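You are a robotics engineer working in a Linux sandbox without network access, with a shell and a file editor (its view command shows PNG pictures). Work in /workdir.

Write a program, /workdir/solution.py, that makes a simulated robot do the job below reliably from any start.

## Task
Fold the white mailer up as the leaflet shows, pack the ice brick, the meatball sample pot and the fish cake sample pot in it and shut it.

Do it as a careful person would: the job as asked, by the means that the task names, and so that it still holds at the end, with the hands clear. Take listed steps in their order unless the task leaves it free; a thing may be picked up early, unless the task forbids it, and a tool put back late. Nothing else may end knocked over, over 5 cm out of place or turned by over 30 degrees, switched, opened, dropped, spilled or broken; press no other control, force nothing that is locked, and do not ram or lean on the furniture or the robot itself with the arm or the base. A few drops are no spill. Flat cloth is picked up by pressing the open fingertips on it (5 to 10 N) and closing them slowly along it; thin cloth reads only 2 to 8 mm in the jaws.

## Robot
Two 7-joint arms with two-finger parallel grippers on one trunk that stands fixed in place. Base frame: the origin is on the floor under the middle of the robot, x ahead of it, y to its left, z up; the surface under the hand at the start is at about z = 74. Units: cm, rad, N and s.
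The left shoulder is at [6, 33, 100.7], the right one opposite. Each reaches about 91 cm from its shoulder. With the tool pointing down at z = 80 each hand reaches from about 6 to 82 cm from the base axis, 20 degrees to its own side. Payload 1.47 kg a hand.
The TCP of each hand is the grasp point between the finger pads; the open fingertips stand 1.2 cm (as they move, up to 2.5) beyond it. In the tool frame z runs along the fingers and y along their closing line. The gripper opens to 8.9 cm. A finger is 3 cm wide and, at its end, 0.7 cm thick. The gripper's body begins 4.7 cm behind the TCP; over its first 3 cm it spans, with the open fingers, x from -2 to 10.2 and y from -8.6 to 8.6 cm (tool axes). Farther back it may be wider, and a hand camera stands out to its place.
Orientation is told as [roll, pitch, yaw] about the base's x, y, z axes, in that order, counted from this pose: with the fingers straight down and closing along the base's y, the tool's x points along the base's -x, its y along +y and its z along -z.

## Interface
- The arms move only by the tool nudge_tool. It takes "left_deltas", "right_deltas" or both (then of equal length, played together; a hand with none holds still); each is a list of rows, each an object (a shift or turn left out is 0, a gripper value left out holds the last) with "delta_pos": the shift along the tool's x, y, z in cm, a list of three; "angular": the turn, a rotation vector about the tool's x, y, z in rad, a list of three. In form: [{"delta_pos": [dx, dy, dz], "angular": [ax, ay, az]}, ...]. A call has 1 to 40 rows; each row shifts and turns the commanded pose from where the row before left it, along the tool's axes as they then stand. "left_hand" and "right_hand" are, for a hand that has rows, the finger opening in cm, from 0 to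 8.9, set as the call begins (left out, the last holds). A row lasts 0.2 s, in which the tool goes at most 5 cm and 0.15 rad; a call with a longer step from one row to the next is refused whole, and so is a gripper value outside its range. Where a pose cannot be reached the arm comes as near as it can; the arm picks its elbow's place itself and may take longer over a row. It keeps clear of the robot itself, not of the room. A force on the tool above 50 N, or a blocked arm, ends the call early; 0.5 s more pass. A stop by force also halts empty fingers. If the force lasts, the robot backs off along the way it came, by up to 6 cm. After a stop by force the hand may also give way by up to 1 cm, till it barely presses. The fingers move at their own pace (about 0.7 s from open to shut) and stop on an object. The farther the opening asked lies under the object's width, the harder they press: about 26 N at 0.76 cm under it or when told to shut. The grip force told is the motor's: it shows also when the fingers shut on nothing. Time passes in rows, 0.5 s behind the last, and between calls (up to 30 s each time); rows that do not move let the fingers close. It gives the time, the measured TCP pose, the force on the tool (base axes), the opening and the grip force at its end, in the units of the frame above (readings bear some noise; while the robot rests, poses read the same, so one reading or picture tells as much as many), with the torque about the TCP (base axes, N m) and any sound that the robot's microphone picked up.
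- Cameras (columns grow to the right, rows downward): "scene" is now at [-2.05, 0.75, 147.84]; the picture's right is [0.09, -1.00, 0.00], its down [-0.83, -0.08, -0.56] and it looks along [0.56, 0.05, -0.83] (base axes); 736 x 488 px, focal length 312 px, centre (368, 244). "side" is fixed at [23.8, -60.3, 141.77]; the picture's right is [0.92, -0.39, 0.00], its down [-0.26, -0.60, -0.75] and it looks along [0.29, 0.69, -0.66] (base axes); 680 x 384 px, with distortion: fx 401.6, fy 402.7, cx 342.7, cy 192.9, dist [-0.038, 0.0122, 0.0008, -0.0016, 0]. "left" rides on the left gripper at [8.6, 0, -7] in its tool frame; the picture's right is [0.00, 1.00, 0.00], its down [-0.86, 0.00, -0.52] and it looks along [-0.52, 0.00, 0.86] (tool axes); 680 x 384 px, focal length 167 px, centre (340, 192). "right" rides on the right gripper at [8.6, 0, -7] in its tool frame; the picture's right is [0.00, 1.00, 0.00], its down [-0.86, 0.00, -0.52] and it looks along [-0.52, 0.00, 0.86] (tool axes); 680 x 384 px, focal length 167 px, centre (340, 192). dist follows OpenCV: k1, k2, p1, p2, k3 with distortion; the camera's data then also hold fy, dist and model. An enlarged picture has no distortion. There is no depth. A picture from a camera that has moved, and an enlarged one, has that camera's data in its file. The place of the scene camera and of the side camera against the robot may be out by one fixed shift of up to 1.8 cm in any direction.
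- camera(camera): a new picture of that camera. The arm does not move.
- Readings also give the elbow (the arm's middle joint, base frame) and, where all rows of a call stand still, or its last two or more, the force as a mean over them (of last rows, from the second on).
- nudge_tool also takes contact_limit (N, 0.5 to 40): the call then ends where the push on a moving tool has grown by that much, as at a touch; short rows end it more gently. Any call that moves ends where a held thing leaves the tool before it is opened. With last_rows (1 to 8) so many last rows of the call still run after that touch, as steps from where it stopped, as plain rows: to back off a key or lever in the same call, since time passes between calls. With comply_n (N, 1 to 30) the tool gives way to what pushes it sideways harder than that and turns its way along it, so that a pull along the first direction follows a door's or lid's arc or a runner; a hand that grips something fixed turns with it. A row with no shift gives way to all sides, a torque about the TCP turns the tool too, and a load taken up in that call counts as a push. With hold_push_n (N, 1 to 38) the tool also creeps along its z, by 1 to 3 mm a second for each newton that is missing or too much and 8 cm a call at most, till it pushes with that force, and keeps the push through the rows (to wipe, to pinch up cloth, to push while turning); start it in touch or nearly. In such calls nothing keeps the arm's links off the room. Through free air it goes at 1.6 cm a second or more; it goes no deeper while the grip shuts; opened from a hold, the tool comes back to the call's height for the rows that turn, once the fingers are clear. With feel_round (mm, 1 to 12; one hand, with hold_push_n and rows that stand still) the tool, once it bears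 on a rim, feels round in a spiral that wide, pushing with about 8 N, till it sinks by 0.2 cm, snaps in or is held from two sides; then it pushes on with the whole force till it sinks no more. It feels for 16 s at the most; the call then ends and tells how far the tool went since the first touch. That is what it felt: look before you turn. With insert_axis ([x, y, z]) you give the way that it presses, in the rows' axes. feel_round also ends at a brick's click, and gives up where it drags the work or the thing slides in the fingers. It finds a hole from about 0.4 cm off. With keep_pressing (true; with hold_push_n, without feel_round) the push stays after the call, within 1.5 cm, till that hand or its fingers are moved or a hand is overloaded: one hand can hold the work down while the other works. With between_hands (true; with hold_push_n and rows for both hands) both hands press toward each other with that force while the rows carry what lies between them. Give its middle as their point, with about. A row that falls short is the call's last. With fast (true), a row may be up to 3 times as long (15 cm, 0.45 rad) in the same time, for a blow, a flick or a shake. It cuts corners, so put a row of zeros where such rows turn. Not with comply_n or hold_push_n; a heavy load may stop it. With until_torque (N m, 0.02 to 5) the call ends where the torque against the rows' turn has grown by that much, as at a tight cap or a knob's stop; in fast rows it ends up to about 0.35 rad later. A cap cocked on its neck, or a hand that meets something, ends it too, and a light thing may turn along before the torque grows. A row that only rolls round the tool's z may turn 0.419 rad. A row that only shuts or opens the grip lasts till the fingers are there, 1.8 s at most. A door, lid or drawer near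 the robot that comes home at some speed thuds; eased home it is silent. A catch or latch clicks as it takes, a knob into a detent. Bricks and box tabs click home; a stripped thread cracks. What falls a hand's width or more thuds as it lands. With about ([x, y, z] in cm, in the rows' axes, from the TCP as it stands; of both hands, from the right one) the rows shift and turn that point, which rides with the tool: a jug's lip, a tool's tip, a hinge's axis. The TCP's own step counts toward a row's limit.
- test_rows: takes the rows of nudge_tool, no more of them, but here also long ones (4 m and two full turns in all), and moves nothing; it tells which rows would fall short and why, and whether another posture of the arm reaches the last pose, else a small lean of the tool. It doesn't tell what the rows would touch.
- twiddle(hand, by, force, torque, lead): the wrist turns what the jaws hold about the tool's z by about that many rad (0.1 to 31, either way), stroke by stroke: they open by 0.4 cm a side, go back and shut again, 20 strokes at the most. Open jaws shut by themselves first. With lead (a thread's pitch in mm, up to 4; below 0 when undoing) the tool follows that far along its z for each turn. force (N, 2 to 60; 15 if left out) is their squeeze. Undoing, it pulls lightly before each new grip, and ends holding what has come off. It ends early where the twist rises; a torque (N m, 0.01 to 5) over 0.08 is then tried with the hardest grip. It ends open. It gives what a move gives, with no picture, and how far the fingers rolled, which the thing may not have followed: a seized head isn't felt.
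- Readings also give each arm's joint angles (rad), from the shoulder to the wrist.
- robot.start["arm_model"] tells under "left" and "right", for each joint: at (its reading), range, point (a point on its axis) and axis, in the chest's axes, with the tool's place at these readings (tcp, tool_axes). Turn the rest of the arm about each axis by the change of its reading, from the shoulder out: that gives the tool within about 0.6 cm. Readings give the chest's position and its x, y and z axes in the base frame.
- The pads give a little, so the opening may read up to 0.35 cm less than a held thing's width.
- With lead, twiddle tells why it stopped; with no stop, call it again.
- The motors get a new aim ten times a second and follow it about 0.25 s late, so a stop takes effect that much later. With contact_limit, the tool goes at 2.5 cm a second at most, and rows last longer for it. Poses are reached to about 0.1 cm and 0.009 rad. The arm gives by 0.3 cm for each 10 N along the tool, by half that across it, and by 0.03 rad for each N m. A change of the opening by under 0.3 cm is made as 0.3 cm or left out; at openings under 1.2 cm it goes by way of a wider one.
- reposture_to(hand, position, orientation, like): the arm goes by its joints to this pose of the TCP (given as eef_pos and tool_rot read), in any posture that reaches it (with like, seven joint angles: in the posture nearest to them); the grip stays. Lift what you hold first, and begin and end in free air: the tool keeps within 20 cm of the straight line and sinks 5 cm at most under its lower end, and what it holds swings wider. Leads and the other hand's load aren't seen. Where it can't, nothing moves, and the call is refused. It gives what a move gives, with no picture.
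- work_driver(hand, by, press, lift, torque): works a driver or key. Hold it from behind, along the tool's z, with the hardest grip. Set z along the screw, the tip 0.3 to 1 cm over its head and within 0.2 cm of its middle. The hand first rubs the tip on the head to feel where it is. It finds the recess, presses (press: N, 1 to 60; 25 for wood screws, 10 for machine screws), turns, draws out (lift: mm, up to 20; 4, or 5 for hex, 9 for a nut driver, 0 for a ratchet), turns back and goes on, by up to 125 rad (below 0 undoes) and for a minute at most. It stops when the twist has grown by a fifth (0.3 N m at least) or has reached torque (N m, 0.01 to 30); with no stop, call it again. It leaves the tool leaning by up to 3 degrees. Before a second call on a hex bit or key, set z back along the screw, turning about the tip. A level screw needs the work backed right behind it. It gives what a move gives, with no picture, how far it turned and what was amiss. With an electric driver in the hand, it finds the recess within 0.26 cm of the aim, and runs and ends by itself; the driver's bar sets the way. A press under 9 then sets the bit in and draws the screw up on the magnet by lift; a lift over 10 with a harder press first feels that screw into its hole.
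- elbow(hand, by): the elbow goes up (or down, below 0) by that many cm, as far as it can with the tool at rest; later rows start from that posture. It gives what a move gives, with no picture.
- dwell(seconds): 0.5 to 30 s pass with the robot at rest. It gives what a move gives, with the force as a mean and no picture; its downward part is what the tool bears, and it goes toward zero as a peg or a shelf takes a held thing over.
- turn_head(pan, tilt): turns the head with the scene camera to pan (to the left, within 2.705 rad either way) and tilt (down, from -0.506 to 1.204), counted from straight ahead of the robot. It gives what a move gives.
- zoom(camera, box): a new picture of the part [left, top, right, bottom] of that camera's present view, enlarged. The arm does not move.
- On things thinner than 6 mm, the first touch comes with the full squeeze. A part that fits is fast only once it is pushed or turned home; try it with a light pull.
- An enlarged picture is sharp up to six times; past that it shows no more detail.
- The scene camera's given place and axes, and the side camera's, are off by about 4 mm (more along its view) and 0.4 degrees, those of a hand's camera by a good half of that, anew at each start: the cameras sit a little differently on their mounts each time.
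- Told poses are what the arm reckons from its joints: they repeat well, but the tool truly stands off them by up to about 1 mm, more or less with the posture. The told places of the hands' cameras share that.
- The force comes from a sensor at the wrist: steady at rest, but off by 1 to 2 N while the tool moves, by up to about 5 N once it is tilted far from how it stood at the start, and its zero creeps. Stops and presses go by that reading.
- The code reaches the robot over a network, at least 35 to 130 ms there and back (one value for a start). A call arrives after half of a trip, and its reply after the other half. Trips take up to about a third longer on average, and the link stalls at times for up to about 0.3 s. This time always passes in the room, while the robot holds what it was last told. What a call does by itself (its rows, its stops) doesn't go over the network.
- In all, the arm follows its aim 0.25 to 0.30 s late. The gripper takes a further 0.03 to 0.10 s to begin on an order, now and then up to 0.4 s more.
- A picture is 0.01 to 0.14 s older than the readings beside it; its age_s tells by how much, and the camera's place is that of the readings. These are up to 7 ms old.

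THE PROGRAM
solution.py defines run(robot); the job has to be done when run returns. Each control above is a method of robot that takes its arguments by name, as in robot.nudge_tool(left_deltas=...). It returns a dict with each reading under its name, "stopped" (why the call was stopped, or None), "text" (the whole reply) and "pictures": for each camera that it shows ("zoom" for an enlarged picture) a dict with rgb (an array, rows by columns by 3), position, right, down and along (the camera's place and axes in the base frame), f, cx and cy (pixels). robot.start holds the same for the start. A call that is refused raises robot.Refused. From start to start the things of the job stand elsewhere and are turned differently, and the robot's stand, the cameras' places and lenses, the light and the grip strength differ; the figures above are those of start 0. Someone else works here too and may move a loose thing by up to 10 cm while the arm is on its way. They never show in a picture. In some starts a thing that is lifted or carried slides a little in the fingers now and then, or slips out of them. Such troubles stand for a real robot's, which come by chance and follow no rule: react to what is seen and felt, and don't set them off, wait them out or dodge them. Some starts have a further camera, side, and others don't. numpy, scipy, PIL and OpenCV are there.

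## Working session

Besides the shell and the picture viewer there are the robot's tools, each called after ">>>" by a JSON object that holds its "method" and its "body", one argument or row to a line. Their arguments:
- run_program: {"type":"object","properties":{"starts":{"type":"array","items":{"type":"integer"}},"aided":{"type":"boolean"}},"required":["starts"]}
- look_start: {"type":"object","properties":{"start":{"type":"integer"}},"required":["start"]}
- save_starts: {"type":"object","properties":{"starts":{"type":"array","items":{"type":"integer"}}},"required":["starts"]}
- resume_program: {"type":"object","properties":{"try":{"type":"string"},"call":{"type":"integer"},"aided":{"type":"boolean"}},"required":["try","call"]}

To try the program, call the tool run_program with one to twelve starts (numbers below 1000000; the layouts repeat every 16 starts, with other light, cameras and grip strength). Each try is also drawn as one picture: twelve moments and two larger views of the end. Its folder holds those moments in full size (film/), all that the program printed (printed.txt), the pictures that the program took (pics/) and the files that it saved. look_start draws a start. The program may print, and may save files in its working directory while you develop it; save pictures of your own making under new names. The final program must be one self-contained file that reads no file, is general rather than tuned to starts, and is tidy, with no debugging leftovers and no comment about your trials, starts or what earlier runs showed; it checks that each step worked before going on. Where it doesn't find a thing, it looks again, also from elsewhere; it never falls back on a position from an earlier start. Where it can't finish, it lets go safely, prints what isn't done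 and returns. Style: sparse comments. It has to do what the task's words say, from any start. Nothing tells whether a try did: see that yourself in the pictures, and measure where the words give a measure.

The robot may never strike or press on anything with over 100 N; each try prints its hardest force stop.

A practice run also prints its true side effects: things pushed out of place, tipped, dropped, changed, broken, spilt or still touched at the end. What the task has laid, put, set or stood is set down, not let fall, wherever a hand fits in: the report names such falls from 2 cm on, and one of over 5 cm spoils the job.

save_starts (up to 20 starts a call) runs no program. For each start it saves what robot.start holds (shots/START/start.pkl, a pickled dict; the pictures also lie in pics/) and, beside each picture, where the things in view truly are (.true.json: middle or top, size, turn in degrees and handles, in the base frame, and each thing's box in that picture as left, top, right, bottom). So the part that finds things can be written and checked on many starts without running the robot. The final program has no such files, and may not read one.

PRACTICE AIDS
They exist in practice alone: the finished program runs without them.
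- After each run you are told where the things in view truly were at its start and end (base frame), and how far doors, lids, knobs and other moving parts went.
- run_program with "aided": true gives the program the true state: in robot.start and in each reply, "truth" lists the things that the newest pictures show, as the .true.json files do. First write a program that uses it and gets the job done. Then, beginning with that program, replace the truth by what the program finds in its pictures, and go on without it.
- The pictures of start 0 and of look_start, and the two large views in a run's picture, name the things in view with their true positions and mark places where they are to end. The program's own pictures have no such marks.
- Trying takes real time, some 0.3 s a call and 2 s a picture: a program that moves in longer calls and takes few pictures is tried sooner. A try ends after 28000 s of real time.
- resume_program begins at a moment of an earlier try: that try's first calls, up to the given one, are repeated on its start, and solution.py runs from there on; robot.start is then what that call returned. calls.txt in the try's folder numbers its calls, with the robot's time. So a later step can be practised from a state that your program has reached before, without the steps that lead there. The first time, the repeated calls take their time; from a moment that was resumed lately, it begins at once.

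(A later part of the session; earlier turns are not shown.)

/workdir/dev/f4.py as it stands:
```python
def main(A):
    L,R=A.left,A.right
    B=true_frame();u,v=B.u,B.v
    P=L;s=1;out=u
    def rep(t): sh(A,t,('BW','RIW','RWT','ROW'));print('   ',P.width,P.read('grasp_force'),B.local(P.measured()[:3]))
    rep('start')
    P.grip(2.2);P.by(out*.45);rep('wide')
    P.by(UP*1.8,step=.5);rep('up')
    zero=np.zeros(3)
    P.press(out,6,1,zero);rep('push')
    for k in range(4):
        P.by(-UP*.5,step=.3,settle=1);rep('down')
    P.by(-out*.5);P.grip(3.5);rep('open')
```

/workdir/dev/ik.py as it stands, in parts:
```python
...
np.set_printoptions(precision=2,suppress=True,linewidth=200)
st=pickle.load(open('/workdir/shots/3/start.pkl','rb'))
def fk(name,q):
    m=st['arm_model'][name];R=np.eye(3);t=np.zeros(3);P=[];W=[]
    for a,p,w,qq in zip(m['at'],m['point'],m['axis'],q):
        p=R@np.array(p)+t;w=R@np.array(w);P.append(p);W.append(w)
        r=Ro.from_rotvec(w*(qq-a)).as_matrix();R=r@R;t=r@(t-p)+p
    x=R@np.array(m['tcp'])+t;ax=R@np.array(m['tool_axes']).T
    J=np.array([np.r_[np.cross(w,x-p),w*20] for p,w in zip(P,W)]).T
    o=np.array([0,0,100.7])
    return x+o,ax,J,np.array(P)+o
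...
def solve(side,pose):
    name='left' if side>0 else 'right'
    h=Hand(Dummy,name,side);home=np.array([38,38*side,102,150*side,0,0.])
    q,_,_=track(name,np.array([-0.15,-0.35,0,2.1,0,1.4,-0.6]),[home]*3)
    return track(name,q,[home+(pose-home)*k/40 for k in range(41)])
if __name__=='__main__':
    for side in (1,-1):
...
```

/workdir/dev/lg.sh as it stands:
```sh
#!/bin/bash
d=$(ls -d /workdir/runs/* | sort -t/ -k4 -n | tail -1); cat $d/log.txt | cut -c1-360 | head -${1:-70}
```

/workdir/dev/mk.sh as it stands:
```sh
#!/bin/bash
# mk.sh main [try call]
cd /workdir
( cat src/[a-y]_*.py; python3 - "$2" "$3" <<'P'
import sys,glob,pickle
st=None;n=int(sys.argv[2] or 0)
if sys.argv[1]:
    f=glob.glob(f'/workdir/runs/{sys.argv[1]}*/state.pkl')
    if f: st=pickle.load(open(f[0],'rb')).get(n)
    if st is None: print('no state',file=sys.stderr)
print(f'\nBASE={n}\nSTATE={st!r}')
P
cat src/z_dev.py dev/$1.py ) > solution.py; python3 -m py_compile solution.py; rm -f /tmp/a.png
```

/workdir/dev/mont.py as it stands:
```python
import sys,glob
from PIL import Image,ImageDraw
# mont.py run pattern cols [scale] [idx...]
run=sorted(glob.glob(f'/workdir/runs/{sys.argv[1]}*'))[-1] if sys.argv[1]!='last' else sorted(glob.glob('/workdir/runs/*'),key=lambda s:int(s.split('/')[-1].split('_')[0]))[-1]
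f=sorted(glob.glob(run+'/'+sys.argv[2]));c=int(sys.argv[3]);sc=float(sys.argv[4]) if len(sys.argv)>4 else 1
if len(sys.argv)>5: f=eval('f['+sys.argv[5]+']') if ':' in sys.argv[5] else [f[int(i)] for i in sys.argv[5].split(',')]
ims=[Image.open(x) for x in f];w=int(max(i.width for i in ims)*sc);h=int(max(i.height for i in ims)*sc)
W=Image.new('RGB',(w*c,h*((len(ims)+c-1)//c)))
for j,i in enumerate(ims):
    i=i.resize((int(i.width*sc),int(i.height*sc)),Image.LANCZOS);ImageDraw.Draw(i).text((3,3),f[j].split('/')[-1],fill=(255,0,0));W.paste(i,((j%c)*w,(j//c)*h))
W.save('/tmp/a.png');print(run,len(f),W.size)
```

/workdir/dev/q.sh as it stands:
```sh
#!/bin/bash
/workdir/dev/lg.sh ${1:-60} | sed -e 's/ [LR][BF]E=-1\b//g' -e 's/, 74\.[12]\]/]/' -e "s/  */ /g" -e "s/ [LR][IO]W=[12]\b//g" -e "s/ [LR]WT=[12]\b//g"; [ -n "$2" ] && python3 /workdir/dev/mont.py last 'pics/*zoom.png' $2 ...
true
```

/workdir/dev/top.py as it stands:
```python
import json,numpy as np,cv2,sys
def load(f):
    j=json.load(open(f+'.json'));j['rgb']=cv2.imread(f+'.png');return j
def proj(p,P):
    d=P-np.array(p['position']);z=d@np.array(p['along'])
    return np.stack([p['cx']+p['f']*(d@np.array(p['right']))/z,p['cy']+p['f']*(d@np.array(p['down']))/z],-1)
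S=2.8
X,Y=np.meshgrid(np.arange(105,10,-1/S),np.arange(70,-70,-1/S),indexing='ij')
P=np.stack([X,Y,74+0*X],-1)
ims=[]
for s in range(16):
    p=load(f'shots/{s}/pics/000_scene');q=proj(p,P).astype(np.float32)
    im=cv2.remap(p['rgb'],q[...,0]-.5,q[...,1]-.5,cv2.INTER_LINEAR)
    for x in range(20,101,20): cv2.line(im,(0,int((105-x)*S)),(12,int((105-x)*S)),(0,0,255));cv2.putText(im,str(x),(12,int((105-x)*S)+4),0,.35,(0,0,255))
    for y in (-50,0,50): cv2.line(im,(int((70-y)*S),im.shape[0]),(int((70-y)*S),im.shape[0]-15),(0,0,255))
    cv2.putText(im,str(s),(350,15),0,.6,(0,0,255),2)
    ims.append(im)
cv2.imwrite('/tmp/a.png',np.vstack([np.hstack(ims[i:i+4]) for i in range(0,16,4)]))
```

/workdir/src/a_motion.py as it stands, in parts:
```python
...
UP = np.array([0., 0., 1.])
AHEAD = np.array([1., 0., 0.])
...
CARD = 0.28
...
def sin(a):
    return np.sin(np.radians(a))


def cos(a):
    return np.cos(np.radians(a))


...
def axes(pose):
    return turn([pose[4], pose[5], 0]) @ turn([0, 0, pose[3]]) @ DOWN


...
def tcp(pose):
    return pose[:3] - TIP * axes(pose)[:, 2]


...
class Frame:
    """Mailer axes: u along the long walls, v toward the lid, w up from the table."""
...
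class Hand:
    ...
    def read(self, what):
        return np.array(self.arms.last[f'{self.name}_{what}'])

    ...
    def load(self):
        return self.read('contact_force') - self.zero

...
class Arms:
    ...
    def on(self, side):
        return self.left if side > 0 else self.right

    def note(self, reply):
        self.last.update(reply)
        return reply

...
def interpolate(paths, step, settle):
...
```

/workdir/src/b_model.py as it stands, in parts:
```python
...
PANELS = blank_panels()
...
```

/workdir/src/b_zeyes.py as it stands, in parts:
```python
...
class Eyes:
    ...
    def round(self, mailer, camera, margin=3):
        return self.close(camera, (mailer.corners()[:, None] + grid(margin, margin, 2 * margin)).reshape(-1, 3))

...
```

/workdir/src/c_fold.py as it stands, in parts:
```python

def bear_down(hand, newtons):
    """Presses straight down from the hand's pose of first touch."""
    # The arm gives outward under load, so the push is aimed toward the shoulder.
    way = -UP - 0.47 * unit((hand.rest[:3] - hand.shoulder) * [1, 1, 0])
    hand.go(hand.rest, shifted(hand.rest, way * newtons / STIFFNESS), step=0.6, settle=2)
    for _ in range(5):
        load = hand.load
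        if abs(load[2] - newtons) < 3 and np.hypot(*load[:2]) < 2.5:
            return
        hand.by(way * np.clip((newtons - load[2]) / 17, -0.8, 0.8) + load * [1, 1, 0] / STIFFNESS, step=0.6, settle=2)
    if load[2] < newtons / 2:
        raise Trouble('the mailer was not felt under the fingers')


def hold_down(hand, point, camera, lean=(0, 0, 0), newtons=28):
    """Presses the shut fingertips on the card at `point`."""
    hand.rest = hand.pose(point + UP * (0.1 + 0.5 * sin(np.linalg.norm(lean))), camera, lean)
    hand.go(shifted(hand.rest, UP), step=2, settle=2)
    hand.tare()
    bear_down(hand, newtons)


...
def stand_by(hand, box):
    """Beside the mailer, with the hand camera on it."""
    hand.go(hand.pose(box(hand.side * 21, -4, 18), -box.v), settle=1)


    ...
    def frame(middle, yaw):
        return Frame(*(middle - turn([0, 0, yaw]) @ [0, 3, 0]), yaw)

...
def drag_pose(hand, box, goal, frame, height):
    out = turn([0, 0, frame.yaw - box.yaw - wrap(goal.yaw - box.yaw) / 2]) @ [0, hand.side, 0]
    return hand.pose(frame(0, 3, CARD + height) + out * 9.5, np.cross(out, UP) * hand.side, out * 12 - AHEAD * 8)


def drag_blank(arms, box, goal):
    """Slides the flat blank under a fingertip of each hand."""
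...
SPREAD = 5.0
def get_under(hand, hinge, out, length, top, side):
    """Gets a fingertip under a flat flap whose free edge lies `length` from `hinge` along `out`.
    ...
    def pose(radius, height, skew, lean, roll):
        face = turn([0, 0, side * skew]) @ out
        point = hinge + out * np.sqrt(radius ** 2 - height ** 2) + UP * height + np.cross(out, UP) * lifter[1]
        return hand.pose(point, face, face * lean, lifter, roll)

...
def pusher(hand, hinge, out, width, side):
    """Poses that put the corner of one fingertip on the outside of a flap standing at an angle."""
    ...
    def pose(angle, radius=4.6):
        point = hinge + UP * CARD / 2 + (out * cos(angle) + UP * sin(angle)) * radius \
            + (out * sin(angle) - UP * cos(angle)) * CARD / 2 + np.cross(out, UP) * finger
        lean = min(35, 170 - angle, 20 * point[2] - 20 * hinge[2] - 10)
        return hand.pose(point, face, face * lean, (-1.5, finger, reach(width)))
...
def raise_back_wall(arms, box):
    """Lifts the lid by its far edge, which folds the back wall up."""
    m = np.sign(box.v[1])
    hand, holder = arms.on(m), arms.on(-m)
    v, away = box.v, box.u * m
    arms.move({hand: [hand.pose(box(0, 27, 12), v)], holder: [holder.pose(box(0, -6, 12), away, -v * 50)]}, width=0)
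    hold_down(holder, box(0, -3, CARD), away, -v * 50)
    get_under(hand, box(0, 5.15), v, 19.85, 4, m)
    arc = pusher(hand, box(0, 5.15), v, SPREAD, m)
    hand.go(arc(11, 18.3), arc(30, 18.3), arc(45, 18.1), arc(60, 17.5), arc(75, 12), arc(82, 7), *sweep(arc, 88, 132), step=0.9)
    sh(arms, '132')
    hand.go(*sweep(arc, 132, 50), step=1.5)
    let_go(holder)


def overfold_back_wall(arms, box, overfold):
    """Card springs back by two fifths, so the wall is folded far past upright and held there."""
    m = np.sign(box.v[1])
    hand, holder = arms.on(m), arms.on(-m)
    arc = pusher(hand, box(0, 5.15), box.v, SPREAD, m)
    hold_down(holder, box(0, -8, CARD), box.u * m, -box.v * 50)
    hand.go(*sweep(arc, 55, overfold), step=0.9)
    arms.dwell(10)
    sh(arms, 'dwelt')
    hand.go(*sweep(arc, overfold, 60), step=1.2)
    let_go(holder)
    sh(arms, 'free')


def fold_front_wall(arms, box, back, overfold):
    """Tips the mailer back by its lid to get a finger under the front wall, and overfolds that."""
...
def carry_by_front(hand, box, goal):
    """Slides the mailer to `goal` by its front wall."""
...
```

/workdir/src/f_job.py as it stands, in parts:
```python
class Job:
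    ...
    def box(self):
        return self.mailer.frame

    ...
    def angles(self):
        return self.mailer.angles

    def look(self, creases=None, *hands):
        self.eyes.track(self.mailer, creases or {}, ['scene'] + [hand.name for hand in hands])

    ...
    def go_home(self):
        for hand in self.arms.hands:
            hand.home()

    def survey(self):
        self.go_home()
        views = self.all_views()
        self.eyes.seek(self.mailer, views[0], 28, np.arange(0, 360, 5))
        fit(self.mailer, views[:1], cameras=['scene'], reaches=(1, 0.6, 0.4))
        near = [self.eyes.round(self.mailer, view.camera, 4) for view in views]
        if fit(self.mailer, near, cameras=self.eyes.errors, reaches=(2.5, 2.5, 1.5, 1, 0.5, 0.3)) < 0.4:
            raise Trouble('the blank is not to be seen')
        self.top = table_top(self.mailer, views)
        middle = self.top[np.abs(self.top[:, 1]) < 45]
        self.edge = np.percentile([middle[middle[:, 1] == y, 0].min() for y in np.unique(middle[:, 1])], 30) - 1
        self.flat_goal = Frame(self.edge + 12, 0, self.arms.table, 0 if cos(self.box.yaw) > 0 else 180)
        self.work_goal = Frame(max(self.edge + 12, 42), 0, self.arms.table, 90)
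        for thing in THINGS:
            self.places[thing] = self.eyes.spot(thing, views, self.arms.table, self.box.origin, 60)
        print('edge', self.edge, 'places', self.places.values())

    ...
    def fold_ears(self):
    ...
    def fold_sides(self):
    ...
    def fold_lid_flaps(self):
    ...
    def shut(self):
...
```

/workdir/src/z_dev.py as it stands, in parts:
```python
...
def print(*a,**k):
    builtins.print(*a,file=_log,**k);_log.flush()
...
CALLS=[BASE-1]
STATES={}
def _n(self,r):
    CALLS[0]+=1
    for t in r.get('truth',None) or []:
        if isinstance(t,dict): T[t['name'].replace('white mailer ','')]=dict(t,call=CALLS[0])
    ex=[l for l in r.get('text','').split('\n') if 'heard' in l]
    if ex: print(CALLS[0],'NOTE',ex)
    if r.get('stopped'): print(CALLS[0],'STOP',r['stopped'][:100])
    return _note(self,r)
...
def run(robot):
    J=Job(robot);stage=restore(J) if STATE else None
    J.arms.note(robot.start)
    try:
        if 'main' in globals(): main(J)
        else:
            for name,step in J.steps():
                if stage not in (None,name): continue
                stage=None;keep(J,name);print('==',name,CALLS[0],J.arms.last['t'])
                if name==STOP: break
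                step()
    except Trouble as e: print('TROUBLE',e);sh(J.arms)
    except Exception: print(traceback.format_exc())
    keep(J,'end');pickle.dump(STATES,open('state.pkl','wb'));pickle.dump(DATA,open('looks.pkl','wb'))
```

```bash
cd /workdir && cat > dev/dry.py <<'EOF'
"""kinematic dry run: python3 dev/dry.py edge yaw0 [x0 y0]"""
import pickle,sys,glob,inspect
for f in sorted(glob.glob('/workdir/src/[a-y]_*.py')): exec(compile(open(f).read(),f,'exec'))
Ro=Rotation
np.set_printoptions(precision=2,suppress=True,linewidth=200)
st=pickle.load(open('/workdir/shots/3/start.pkl','rb'))
def rv(w,a):
    K=np.array([[0,-w[2],w[1]],[w[2],0,-w[0]],[-w[1],w[0],0]]);return np.eye(3)+np.sin(a)*K+(1-np.cos(a))*K@K
M={n:{k:np.array(v) for k,v in m.items() if k in('at','point','axis','tcp','tool_axes','range')} for n,m in st['arm_model'].items() if n in('left','right')}
def fk(name,q):
    m=M[name];R=np.eye(3);t=np.zeros(3);P=[];W=[]
    for a,p,w,qq in zip(m['at'],m['point'],m['axis'],q):
        p=R@p+t;w=R@w;w/=np.linalg.norm(w);P.append(p);W.append(w)
        r=rv(w,qq-a);R=r@R;t=r@(t-p)+p
    x=R@m['tcp']+t;ax=R@m['tool_axes'].T;P=np.array(P);W=np.array(W)
    J=np.hstack([np.cross(W,x-P),W*20]).T
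    o=np.array([0,0,100.7])
    return x+o,ax,J,P+o
def step_ik(name,q,p,n=3):
    T,A=tcp(p),axes(p)
    for it in range(n):
        x,ax,J,P=fk(name,q)
        e=np.r_[T-x,Ro.from_matrix(A@ax.T).as_rotvec()*20]
        q=np.clip(q+J.T@np.linalg.solve(J@J.T+.1*np.eye(6),e),*M[name]['range'].T)
    return q,np.linalg.norm(e),np.linalg.svd(J)[1][-1],P
LOG={}
def sh(*a,**k): pass
def bw(): return ''
def where():
    return next((f.function for f in inspect.stack(0)[2:] if f.function not in('go','by','grip','move','press','bear_down','hold_down','let_go','<lambda>','fold')),'?')
def move(self,paths,step=4.5,width=None,settle=0,**k):
    w=where()
    for hand,path in interpolate(paths,step,0).items():
        for p in path:
            q,e,s,P=step_ik(hand.name,hand.q,p)
            LOG.setdefault((w,hand.name),[]).append((s,np.abs(q-hand.q).max(),e,np.min(np.r_[q-M[hand.name]['range'][:,0],M[hand.name]['range'][:,1]-q]),q,p,P))
            hand.q=q
        hand.goal=path[-1]
        if width is not None: hand.w=width
    return True
def home(self):
    self.goal=np.array([38,38*self.side,102,150*self.side,0,0.]);self.q=step_ik(self.name,np.array([-0.15,-0.35,0,2.1,0,1.4,-0.6]),self.goal,20)[0]
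Arms.move=move;Hand.home=home;Hand.measured=lambda s:s.goal;Hand.press=lambda *a:True;Arms.dwell=lambda *a:None;Hand.tare=lambda s:None
Hand.width=property(lambda s:s.w)
def bear_down(*a): pass
class R: start={}
def report(smin=2.2):
    for (w,n),l in LOG.items():
        s,dq,e,m=(np.array([x[i] for x in l]) for i in range(4))
        if s.min()<smin or dq.max()>.3 or e.max()>.1 or m.min()<.1:
            i=s.argmin() if m.min()>=.1 else m.argmin()
            print(f'  {w:20s}{n:6s} s={s.min():.1f} dq={dq.max():.2f} e={e.max():.2f} lim={m.min():.2f}',l[i][4],l[i][5].round())
    LOG.clear()
def flat(x,yaw):
    J=Job(R);J.go_home();A=J.arms;box=Frame(x,0,74,yaw)
    raise_back_wall(A,box);overfold_back_wall(A,box,149);fold_front_wall(A,box,87,136);J.go_home()
    carry_by_front(A.on(-box.v[1]),box,Frame(max(x,42),0,74,90))
def work(x):
    J=Job(R);J.go_home();A=J.arms;J.mailer.frame=Frame(x,0,74,90);J.look=lambda *a:J.angles.update({k:88 if k!='lid' else 0 for k in PANELS})
    for h in A.hands: stand_by(h,J.box)
    J.look();J.fold_ears();J.fold_sides();J.fold_lid_flaps();J.shut()
if __name__=='__main__':
    for x in (34,38,42,48,56):
        for yaw in (0,180): print('flat',x,yaw);flat(x,yaw);report()
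    for x in (42,48,56): print('work',x);work(x);report()
EOF
time python3 dev/dry.py
```

```text
flat 34 0
  get_under           left   s=0.5 dq=0.60 e=0.16 lim=0.06 [-0.11 -0.36  0.79  3.1   0.99  0.05  1.25] [ 34.  26.  77. 270.  -0. -20.]
  overfold_back_wall  left   s=3.3 dq=0.31 e=0.02 lim=0.39 [0.6  0.09 0.24 2.63 1.01 0.23 1.54] [ 34.   3.  76. 276. -21.  -2.]
flat 34 180
  get_under           right  s=0.5 dq=0.61 e=0.16 lim=0.06 [-0.11 -0.36  0.79  3.1   0.99  0.04  1.25] [  34.  -26.   77. -270.    0.  -20.]
  overfold_back_wall  right  s=3.3 dq=0.31 e=0.02 lim=0.40 [0.62 0.09 0.22 2.63 1.02 0.23 1.54] [  34.   -3.   76. -276.   21.   -2.]
flat 38 0
  get_under           left   s=0.5 dq=0.61 e=0.21 lim=0.16 [ 0.43 -0.12  0.11  2.93  1.29 -0.1   0.92] [ 38.  26.  77. 277.  -5. -21.]
flat 38 180
  get_under           right  s=0.5 dq=0.62 e=0.21 lim=0.16 [ 0.44 -0.12  0.1   2.93  1.3  -0.1   0.92] [  38.  -26.   77. -277.    5.  -21.]
flat 42 0
  get_under           left   s=0.5 dq=0.95 e=0.92 lim=0.24 [ 0.42 -0.03  0.01  2.85  1.03 -0.08  1.09] [ 42.  26.  77. 277.  -5. -21.]
flat 42 180
  get_under           right  s=0.5 dq=0.96 e=0.91 lim=0.24 [ 0.43 -0.03 -0.    2.85  1.02 -0.08  1.09] [  42.  -26.   77. -277.    5.  -21.]
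flat 48 0
  get_under           left   s=1.0 dq=0.42 e=0.08 lim=0.40 [-0.35  0.1   0.44  2.73 -0.3  -0.06  2.07] [ 48.  26.  77. 277.  -5. -21.]
flat 48 180
  get_under           right  s=1.0 dq=0.42 e=0.08 lim=0.40 [-0.35  0.1   0.43  2.73 -0.3  -0.06  2.08] [  48.  -26.   77. -277.    5.  -21.]
flat 56 0
flat 56 180
work 42
  pinch_level         right  s=9.5 dq=0.15 e=0.00 lim=0.07 [ 0.09  0.42 -0.1   2.57  1.58  1.61 -2.99] [ 37.  -6.  85. -90.  90.  -0.]
  fold_wing           left   s=7.7 dq=0.15 e=0.05 lim=0.00 [ 0.13  0.47 -0.49  2.57  1.29  1.82 -3.05] [ 34.  17.  85.  90. -90.   0.]
  release_level       right  s=10.0 dq=0.08 e=0.00 lim=0.07 [-0.07  0.45 -0.26  2.51  1.29  1.73 -2.99] [ 37. -16.  86. -90.  90.  -0.]
  fold_wing           right  s=9.6 dq=0.08 e=0.00 lim=0.02 [-0.09  0.43 -0.28  2.58  1.25  1.73 -3.03] [ 34. -17.  85. -90.  90.  -0.]
work 48
work 56
real	0m5.702s
user	0m5.828s
sys	0m0.052s
```

```bash
cd /workdir && python3 dev/top.py; grep -h "Frame(" dev/g1.py dev/h1.py dev/f4.py | head; python3 - <<'EOF'
import json,glob
for s in range(16):
    t=json.load(open(f'/workdir/shots/{s}/pics/000_scene.true.json'))
    t=t if isinstance(t,list) else t.get('things',t)
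    print(s,[(x['name'],x.get('centre'),x.get('yaw')) for x in t if x['name']=='white mailer' or 'mailer' not in x['name']])
EOF
```

```text
    B=true_frame();carry_by_front(A.on(-B.v[1]),B,Frame(44,0,74,90));sh(A,'turned')
    drag_blank(A,true_frame(),Frame(44,0,74,0));L.home();R.home();sh(A,'O2')
    B=true_frame();carry_by_front(A.on(-B.v[1]),B,Frame(44,0,74,90));sh(A,'turned')
0 [('white mailer', [52.0, 7.2, 74.1], 99.0), ('ice brick', [47.2, -28.3, 75.0], 64.0), ('meatball sample pot', [39.6, 48.1, 75.1], -134.0), ('fish cake sample pot', [42.9, 34.1, 75.1], 141.0)]
1 [('white mailer', [64.6, 7.7, 74.1], 136.0), ('ice brick', [64.8, -22.5, 75.0], 145.0), ('meatball sample pot', [61.4, 36.9, 75.1], 132.0), ('fish cake sample pot', [57.6, 28.7, 75.1], 109.0)]
2 [('white mailer', [58.2, 0.5, 74.1], -33.0), ('ice brick', [46.6, -21.0, 75.0], -139.0), ('meatball sample pot', [57.6, 32.4, 75.1], 135.0), ('fish cake sample pot', [39.6, 27.7, 75.1], -141.0)]
3 [('white mailer', [38.8, -4.6, 74.1], -67.0), ('ice brick', [39.5, -27.9, 75.0], -95.0), ('meatball sample pot', [60.1, 22.6, 75.1], -88.0), ('fish cake sample pot', [47.7, 18.6, 75.1], -61.0)]
4 [('white mailer', [61.9, -8.2, 74.1], 18.0), ('ice brick', [64.0, -40.8, 75.0], -60.0), ('meatball sample pot', [71.8, 21.1, 75.1], -156.0), ('fish cake sample pot', [54.9, 36.0, 75.1], -102.0)]
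5 [('white mailer', [43.1, 8.5, 74.1], -108.0), ('ice brick', [53.6, -20.0, 75.0], -176.0), ('meatball sample pot', [46.5, 38.8, 75.1], 41.0), ('fish cake sample pot', [62.6, 31.2, 75.1], -63.0)]
6 [('white mailer', [51.9, 0.0, 74.1], 31.0), ('ice brick', [56.1, -29.4, 75.0], -104.0), ('meatball sample pot', [57.2, 32.9, 75.1], 94.0), ('fish cake sample pot', [60.9, 25.2, 75.1], 167.0)]
7 [('white mailer', [55.6, 3.2, 74.1], -132.0), ('ice brick', [56.5, -18.6, 75.0], 49.0), ('meatball sample pot', [38.1, 22.9, 75.1], -151.0), ('fish cake sample pot', [46.5, 21.5, 75.1], -110.0)]
8 [('white mailer', [51.5, 2.0, 74.1], 57.0), ('ice brick', [62.5, -19.9, 75.0], -37.0), ('meatball sample pot', [67.2, 25.5, 75.1], 176.0), ('fish cake sample pot', [41.1, 28.1, 75.1], 156.0)]
9 [('white mailer', [45.7, -10.3, 74.1], 106.0), ('ice brick', [35.5, -33.3, 75.0], 116.0), ('meatball sample pot', [50.5, 14.8, 75.1], -77.0), ('fish cake sample pot', [35.1, 17.3, 75.1], -105.0)]
10 [('white mailer', [40.2, -2.8, 74.1], -133.0), ('ice brick', [35.4, -23.4, 75.0], -9.0), ('meatball sample pot', [44.2, 28.1, 75.1], 123.0), ('fish cake sample pot', [36.1, 31.9, 75.1], 161.0)]
11 [('white mailer', [47.3, 11.0, 74.1], 169.0), ('ice brick', [43.9, -25.9, 75.0], 10.0), ('meatball sample pot', [41.8, 29.3, 75.1], -6.0), ('fish cake sample pot', [37.8, 40.1, 75.1], -57.0), ('leaflet', [78.4, 3.5, 87.3], -93.0)]
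12 [('white mailer', [44.2, 3.7, 74.1], -1.0), ('ice brick', [48.2, -25.8, 75.0], -89.0), ('meatball sample pot', [48.3, 36.9, 75.1], -32.0), ('fish cake sample pot', [33.8, 36.5, 75.1], 129.0)]
13 [('white mailer', [57.7, -10.3, 74.1], -21.0), ('ice brick', [58.3, -39.4, 75.0], 16.0), ('meatball sample pot', [46.0, 18.8, 75.1], -147.0), ('fish cake sample pot', [55.9, 20.4, 75.1], -178.0)]
14 [('white mailer', [41.3, 1.4, 74.1], -90.0), ('ice brick', [39.3, -34.6, 75.0], 115.0), ('meatball sample pot', [49.0, 31.0, 75.1], 112.0), ('fish cake sample pot', [29.4, 22.3, 75.1], -35.0)]
15 [('white mailer', [60.1, 4.2, 74.1], 62.0), ('ice brick', [55.9, -28.0, 75.0], -68.0), ('meatball sample pot', [60.4, 32.4, 75.1], 102.0), ('fish cake sample pot', [39.5, 31.6, 75.1], 82.0)]
```

View /tmp/a.png

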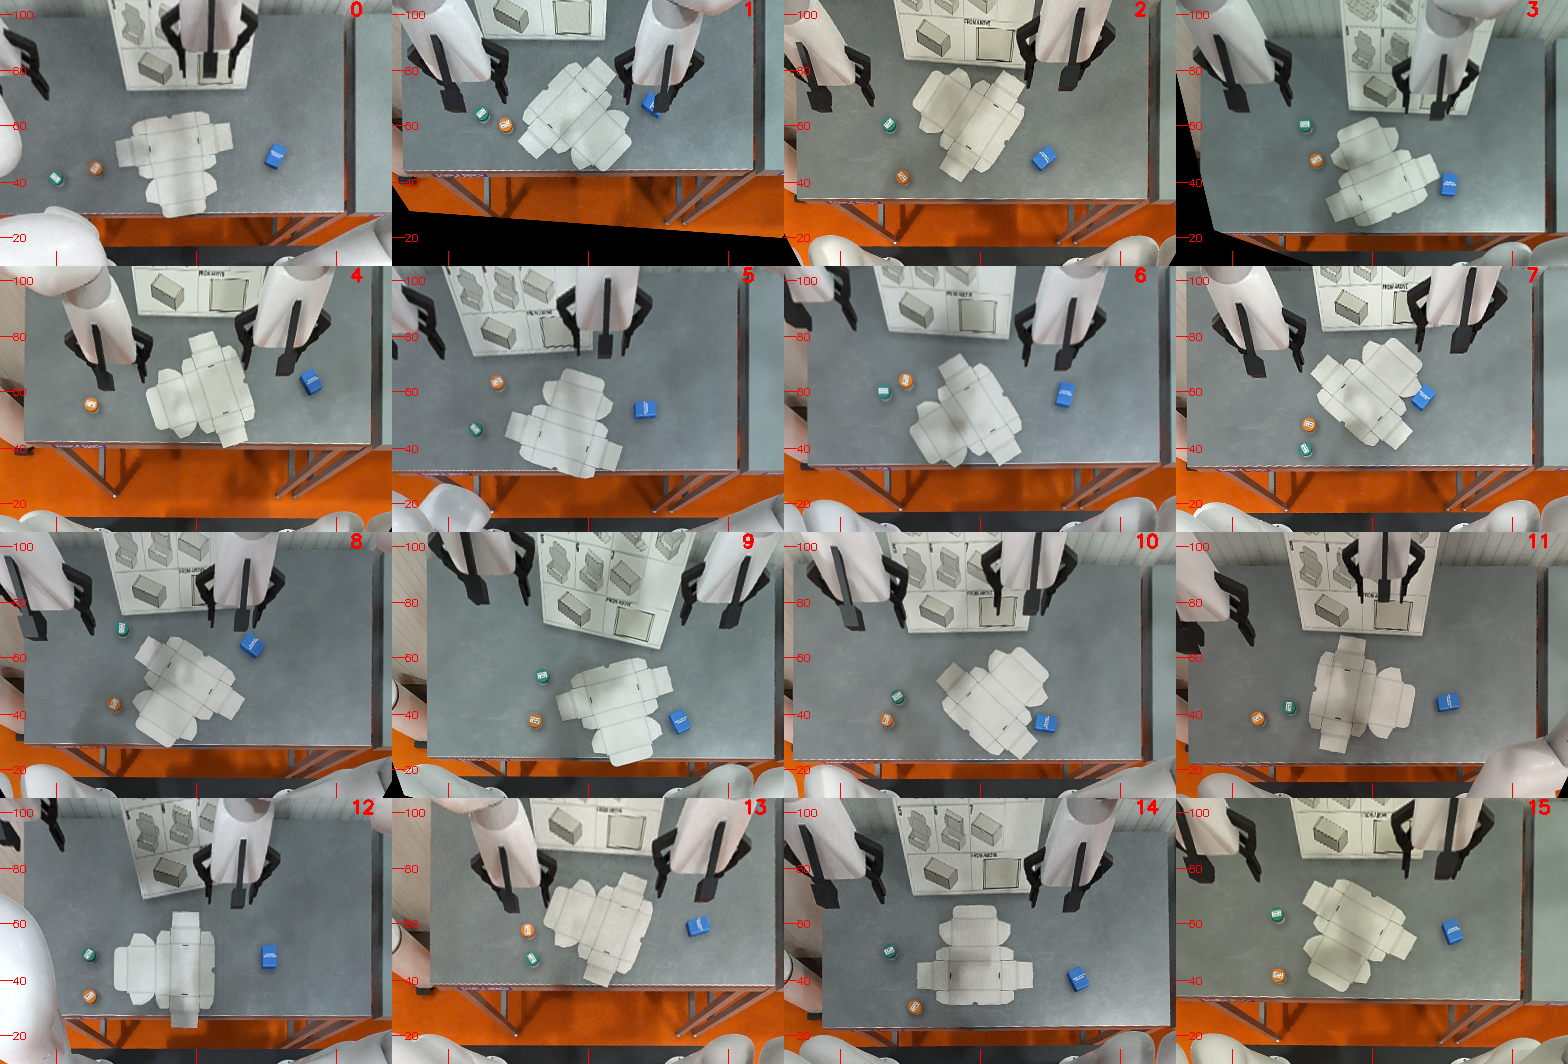

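```bash
cd /workdir && cat > /tmp/ed.py <<'EOF'
def sub(s, a, b, n=1):
    assert s.count(a) >= 1, a
    return s.replace(a, b) if n == 0 else s.replace(a, b, n)
p='src/c_fold.py'; s=open(p).read()
s=sub(s,'''    return hand.pose(frame(0, 3, CARD + height) + out * 9.5, np.cross(out, UP) * hand.side, out * 12 - AHEAD * 8)
''','''    point = frame(0, 3, CARD + height) + out * 9.5
    return hand.pose(point, np.cross(out, UP) * hand.side, [np.interp(point[0], (35, 70), (10, -10)), hand.side * 10, 0])
''')
s=sub(s,'''    get_under(hand, box(0, 5.15), v, 19.85, 4, m)
    arc = pusher(hand, box(0, 5.15), v, SPREAD, m)
''','''    get_under(hand, box(0, 5.15), v, 19.85, 4, -m)
    arc = pusher(hand, box(0, 5.15), v, SPREAD, -m)
''')
s=sub(s,'''    arc = pusher(hand, box(0, 5.15), box.v, SPREAD, m)
''','''    arc = pusher(hand, box(0, 5.15), box.v, SPREAD, -m)
''')
open(p,'w').write(s)
p='src/f_job.py'; s=open(p).read()
s=sub(s,'Frame(self.edge + 12, 0,','Frame(np.clip(44, self.edge + 12, self.edge + 17), 0,')
s=sub(s,'Frame(max(self.edge + 12, 42), 0,','Frame(np.clip(46, self.edge + 12, self.edge + 22), 0,')
open(p,'w').write(s)
p='dev/dry.py'; s=open(p).read()
s=s[:s.index("if __name__")]+'''
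import json
def drag(s,dx=0,dy=0):
    t=json.load(open(f'/workdir/shots/{s}/pics/000_scene.true.json'));t=t if isinstance(t,list) else t['things']
    m=[x for x in t if x['name']=='white mailer'][0];edge=[30,44,35,22,42,32,34,33,29,24,23,25,27,38,24,33][s]
    J=Job(R);J.go_home();box=Frame(m['centre'][0]+dx,m['centre'][1]+dy,74,m['yaw']);goal=Frame(np.clip(44,edge+12,edge+17),0,74,0 if cos(box.yaw)>0 else 180)
    J.arms.move({hand: [drag_pose(hand,box,goal,box,12)] for hand in J.arms.hands}, width=0);drag_blank(J.arms,box,goal)
if __name__=='__main__':
    for x in (38,41,44,48,52,57):
        for yaw in (0,180): print('flat',x,yaw);flat(x,yaw);report(4)
    for x in (43,46,50,57): print('work',x);work(x);report(4)
    for s in range(16): print('drag',s);drag(s);report(4)
'''
s=sub(s,'Frame(max(x,42),0,74,90)','Frame(max(x,44),0,74,90)')
open(p,'w').write(s)
EOF
python3 /tmp/ed.py; python3 dev/dry.py
```

```text
flat 38 0
  raise_back_wall     left   s=3.2 dq=0.15 e=0.00 lim=0.50 [-1.21 -0.23  1.63  2.56  1.28  0.84  0.87] [ 38.   8.  80. 264. -35.   4.]
  get_under           left   s=3.6 dq=0.18 e=0.01 lim=0.38 [-0.65 -0.01  0.82  2.77  0.02  0.37  1.8 ] [ 38.  27.  74. 274.   0.   0.]
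  fold_front_wall     left   s=1.6 dq=0.91 e=3.18 lim=0.48 [-0.86 -0.07  1.52  1.96  0.14  1.15  0.61] [ 43.   1.  98. 180.  -4.   0.]
flat 38 180
  raise_back_wall     right  s=3.2 dq=0.15 e=0.00 lim=0.50 [-1.22 -0.23  1.63  2.56  1.28  0.84  0.87] [  38.   -8.   80. -264.   35.    4.]
  get_under           right  s=3.6 dq=0.18 e=0.01 lim=0.38 [-0.65 -0.01  0.82  2.77  0.02  0.37  1.8 ] [  38.  -27.   74. -274.    0.    0.]
  fold_front_wall     right  s=1.8 dq=0.89 e=0.37 lim=0.49 [-0.88 -0.1   1.53  1.96  0.16  1.16  0.58] [  43.   -1.   98. -180.    4.   -0.]
flat 41 0
  raise_back_wall     left   s=2.0 dq=0.17 e=0.07 lim=0.59 [-1.12  0.08  1.49  2.51  0.9   0.66  1.09] [ 41.   9.  82. 264. -35.   4.]
  fold_front_wall     left   s=3.1 dq=0.24 e=0.03 lim=0.61 [-1.16  0.01  1.35  2.55  0.93  0.78  0.91] [ 41.  15.  81. 264. -35.   4.]
flat 41 180
  raise_back_wall     right  s=2.1 dq=0.17 e=0.07 lim=0.59 [-1.12  0.09  1.49  2.51  0.9   0.66  1.09] [  41.   -9.   82. -264.   35.    4.]
  fold_front_wall     right  s=3.1 dq=0.24 e=0.03 lim=0.61 [-1.16  0.01  1.34  2.55  0.93  0.78  0.91] [  41.  -15.   81. -264.   35.    4.]
flat 44 0
  fold_front_wall     left   s=2.6 dq=0.41 e=0.49 lim=0.70 [-0.88 -0.07  1.36  2.02  0.27  1.07  0.36] [ 47.   6.  97. 180. -11.   0.]
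flat 44 180
  fold_front_wall     right  s=2.6 dq=0.41 e=0.51 lim=0.70 [-0.88 -0.07  1.36  2.02  0.27  1.07  0.36] [  47.   -6.   97. -180.   11.   -0.]
flat 48 0
  fold_front_wall     left   s=1.9 dq=0.36 e=0.53 lim=0.81 [-1.    0.    1.41  2.19  0.3   0.87  0.22] [ 48.  10.  91. 180. -15.   0.]
flat 48 180
  fold_front_wall     right  s=2.0 dq=0.36 e=0.52 lim=0.81 [-1.    0.    1.41  2.19  0.3   0.87  0.22] [  48.  -10.   91. -180.   15.   -0.]
flat 52 0
  fold_front_wall     left   s=2.7 dq=0.25 e=0.02 lim=0.96 [-1.17  0.04  1.37  2.09  0.47  1.01 -0.05] [ 52.  15.  95. 180. -25.   0.]
flat 52 180
  fold_front_wall     right  s=2.7 dq=0.25 e=0.02 lim=0.96 [-1.17  0.04  1.37  2.09  0.47  1.01 -0.05] [  52.  -15.   95. -180.   25.   -0.]
flat 57 0
  fold_front_wall     left   s=2.4 dq=0.29 e=0.03 lim=0.75 [ 0.28  0.87  0.7   0.7  -0.52  1.69  0.71] [ 62.  -1. 100. 180.   0.   0.]
  carry_by_front      right  s=0.8 dq=0.20 e=0.05 lim=0.51 [ 0.37  1.21  0.46  0.46 -0.29  1.72 -0.99] [ 63.  -0.  84. -90.   0.  14.]
flat 57 180
  fold_front_wall     right  s=2.4 dq=0.29 e=0.03 lim=0.75 [ 0.28  0.87  0.7   0.7  -0.52  1.69  0.71] [  62.    1.  100. -180.    0.    0.]
  carry_by_front      left   s=0.7 dq=0.21 e=0.05 lim=0.51 [ 0.38  1.21  0.45  0.46 -0.29  1.72 -0.99] [63. -0. 84. 90.  0. 14.]
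work 43
  pinch_level         right  s=9.5 dq=0.15 e=0.00 lim=0.08 [ 0.05  0.44 -0.06  2.54  1.57  1.6  -2.97] [ 38.  -6.  85. -90.  90.  -0.]
  fold_wing           left   s=8.3 dq=0.15 e=0.00 lim=0.02 [ 0.07  0.46 -0.42  2.54  1.29  1.8  -3.03] [ 35.  17.  85.  90. -90.   0.]
  release_level       right  s=10.2 dq=0.07 e=0.00 lim=0.09 [-0.11  0.46 -0.22  2.48  1.29  1.72 -2.97] [ 38. -16.  86. -90.  90.  -0.]
  fold_wing           right  s=10.0 dq=0.08 e=0.00 lim=0.04 [-0.12  0.43 -0.24  2.55  1.25  1.72 -3.01] [ 35. -17.  85. -90.  90.  -0.]
work 46
  fold_wing           left   s=9.7 dq=0.16 e=0.00 lim=0.09 [-0.09  0.48 -0.24  2.46  1.29  1.74 -2.97] [ 38.  17.  85.  90. -90.   0.]
  fold_wing           right  s=10.7 dq=0.07 e=0.00 lim=0.10 [-0.14  0.44 -0.04  2.51  1.4   1.62 -2.96] [ 38. -12.  85. -90.  90.  -0.]
work 50
work 57
  shut_lid            left   s=2.0 dq=0.22 e=0.05 lim=0.67 [ 0.51  1.15 -0.1   0.64  0.25  1.67  2.01] [ 60.  -0.  80. 270.   0.  21.]
drag 0
drag 1
drag 2
drag 3
drag 4
drag 5
drag 6
drag 7
drag 8
drag 9
drag 10
drag 11
drag 12
drag 13
drag 14
drag 15
```

```bash
cd /workdir && cat > /tmp/ed.py <<'EOF'
p='src/z_dev.py'; s=open(p).read()
s=s.replace('''    if r.get('stopped'): print''','''    for n in ('left','right'):
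        q=r.get(n+'_joint angles')
        if q is not None and MODEL:
            q=np.array(q);sv=sing(n,q);lim=np.array(MODEL[n]['range']);mg=np.min(np.r_[q-lim[:,0],lim[:,1]-q])
            if (sv<3.5 or mg<.08) and np.abs(q-LASTQ.get(n,0)).max()>.05: print(CALLS[0],'SING',n,'%.1f'%sv,q);LASTQ[n]=q
    if r.get('stopped'): print''')
s=s.replace('''def _n(self,r):''','''MODEL={};LASTQ={}
def sing(name,q):
    m=MODEL[name];R=np.eye(3);t=np.zeros(3);P=[];W=[]
    for a,p,w,qq in zip(m['at'],m['point'],m['axis'],q):
        p=R@np.array(p)+t;w=R@np.array(w);P.append(p);W.append(w)
        r=Rotation.from_rotvec(w*(qq-a)).as_matrix();R=r@R;t=r@(t-p)+p
    x=R@np.array(m['tcp'])+t
    return np.linalg.svd(np.array([np.r_[np.cross(w,x-p),w*20] for p,w in zip(P,W)]))[1][-1]
def _n(self,r):''')
s=s.replace('''    J.arms.note(robot.start)
''','''    MODEL.update(robot.start.get('arm_model',{}))
    J.arms.note(robot.start)
''')
open(p,'w').write(s)
EOF
python3 /tmp/ed.py; dev/mk.sh full
```

```text
(no output)
```

>>> {"method": "run_program", "body": {
  "starts": [3],
  "aided": true
}}

```text
start 3: the program ran to its end; ended at 20 s after 15 calls; force stops 0; side effects: none; picture: runs/056_start3/film.png
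truly, at the start (base frame, cm): white mailer middle [38.8, -4.6, 74.1], turned -67.0 degrees; ice brick middle [39.5, -27.9, 75.0], turned -95.0 degrees; white mailer inside top [39.2, -4.5, 74.3], turned -67.0 degrees; meatball sample pot middle [60.1, 22.6, 75.1], turned -88.0 degrees; fish cake sample pot middle [47.7, 18.6, 75.1], turned -61.0 degrees; white mailer right outer wall middle [43.6, -15.7, 74.1], turned to -0.0 degrees (shut 90.0, open 0.0); white mailer right wall top middle [44.7, -18.4, 74.1], turned to -0.0 degrees (shut 90.0, open 0.0); white mailer right inner wall middle [45.9, -21.1, 74.1], turned to 0.0 degrees (shut 90.0, open 0.0); white mailer right back ear middle [50.3, -11.9, 74.1], turned to 0.0 degrees (shut 90.0, open 0.0); white mailer right front ear middle [36.2, -18.0, 74.1], turned to -0.0 degrees (shut 90.0, open 0.0); white mailer back wall middle [46.0, -1.5, 74.1], turned to -0.0 degrees (shut 90.0, open 0.0); white mailer front wall middle [31.7, -7.7, 74.1], turned to 0.0 degrees (shut 90.0, open 0.0); white mailer right lid wing middle [57.1, -7.8, 74.1], turned to 0.0 degrees (shut 90.0, open 0.0); white mailer lid middle [53.0, 1.5, 74.1], turned to -0.0 degrees (shut 90.0, open 0.0); white mailer left back ear middle [41.4, 8.7, 74.1], turned to 0.0 degrees (shut 90.0, open 0.0); white mailer left lid wing middle [49.1, 10.8, 74.1], turned to 0.0 degrees (shut 90.0, open 0.0)
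truly, at the end (base frame, cm): white mailer middle [38.8, -4.6, 74.1], turned -67.0 degrees; ice brick middle [39.8, -44.0, 75.0], turned -91.0 degrees; white mailer inside top [39.2, -4.5, 74.3], turned -67.0 degrees; meatball sample pot middle [60.1, 22.6, 75.1], turned -88.0 degrees; fish cake sample pot middle [47.7, 18.6, 75.1], turned -61.0 degrees; white mailer right inner wall middle [45.9, -21.1, 74.1], turned to 0.0 degrees (shut 90.0, open 0.0); white mailer right wall top middle [44.7, -18.4, 74.1], turned to -0.0 degrees (shut 90.0, open 0.0); white mailer right front ear middle [36.2, -18.0, 74.1], turned to -0.0 degrees (shut 90.0, open 0.0); white mailer right outer wall middle [43.6, -15.7, 74.1], turned to -0.0 degrees (shut 90.0, open 0.0); white mailer right back ear middle [50.3, -11.9, 74.1], turned to 0.0 degrees (shut 90.0, open 0.0); white mailer front wall middle [31.7, -7.7, 74.1], turned to 0.0 degrees (shut 90.0, open 0.0); white mailer right lid wing middle [57.1, -7.8, 74.1], turned to 0.0 degrees (shut 90.0, open 0.0); white mailer left inner wall middle [31.8, 11.8, 74.1], turned to -0.0 degrees (shut 90.0, open 0.0); white mailer left wall top middle [32.9, 9.1, 74.1], turned to -0.0 degrees (shut 90.0, open 0.0); white mailer left lid wing middle [49.1, 10.8, 74.1], turned to 0.0 degrees (shut 90.0, open 0.0); white mailer left back ear middle [41.4, 8.7, 74.1], turned to 0.0 degrees (shut 90.0, open 0.0)
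truly, parts that move: white mailer right outer wall turns from 90 (shut) to 0 (open) degrees: -0 at the start, -0 to -0 on the way, -0 at the end; white mailer right wall top turns from 90 (shut) to 0 (open) degrees: -0 at the start, -0 to -0 on the way, -0 at the end; white mailer right inner wall turns from 90 (shut) to 0 (open) degrees: 0 at the start, 0 to 0 on the way, 0 at the end; white mailer right back ear turns from 90 (shut) to 0 (open) degrees: 0 at the start, 0 to 0 on the way, 0 at the end; white mailer right front ear turns from 90 (shut) to 0 (open) degrees: -0 at the start, -0 to -0 on the way, -0 at the end; white mailer back wall turns from 90 (shut) to 0 (open) degrees: -0 at the start, -0 to -0 on the way, -0 at the end; white mailer front wall turns from 90 (shut) to 0 (open) degrees: 0 at the start, 0 to 0 on the way, 0 at the end; white mailer right lid wing turns from 90 (shut) to 0 (open) degrees: 0 at the start, 0 to 0 on the way, 0 at the end
```

```bash
cd /workdir && dev/q.sh 120
```

```text
== survey 0 0.0
8 spot ice (array([ 39.76, -27.82]), -4) ('err', array([0.26, 0.08]), -95.0)
8 spot meat (array([60.09, 22.78]), 80) ('err', array([-0.01, 0.18]), -88.0)
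8 spot fish (array([47.76, 18.81]), -5) ('err', array([0.06, 0.21]), -61.0)
edge 23.0 places dict_values([(array([ 39.76, -27.82, 74. ]), array([ 1. , -0.07, 0. ])), (array([60.09, 22.78, 74. ]), array([0.18, 0.98, 0. ])), (array([47.76, 18.81, 74. ]), array([ 1. , -0.09, 0. ]))])
== room 8 6.0
10 spot ice (array([ 39.8, -27.9]), -4) ('err', array([0.3, 0. ]), -95.0)
park ice brick [ 40. -44. 74.]
15 STOP stopped in row 1 (right hand): the held thing left the tool; the commanded pose is now the measured 
TROUBLE stopped in row 1 (right hand): the held thing left the tool; the commanded pose is now the measured one
15 L [0.1 0.2 0.2] R [-0.1 0. -0.1] [38.8, -4.6] -67.0 0 
```

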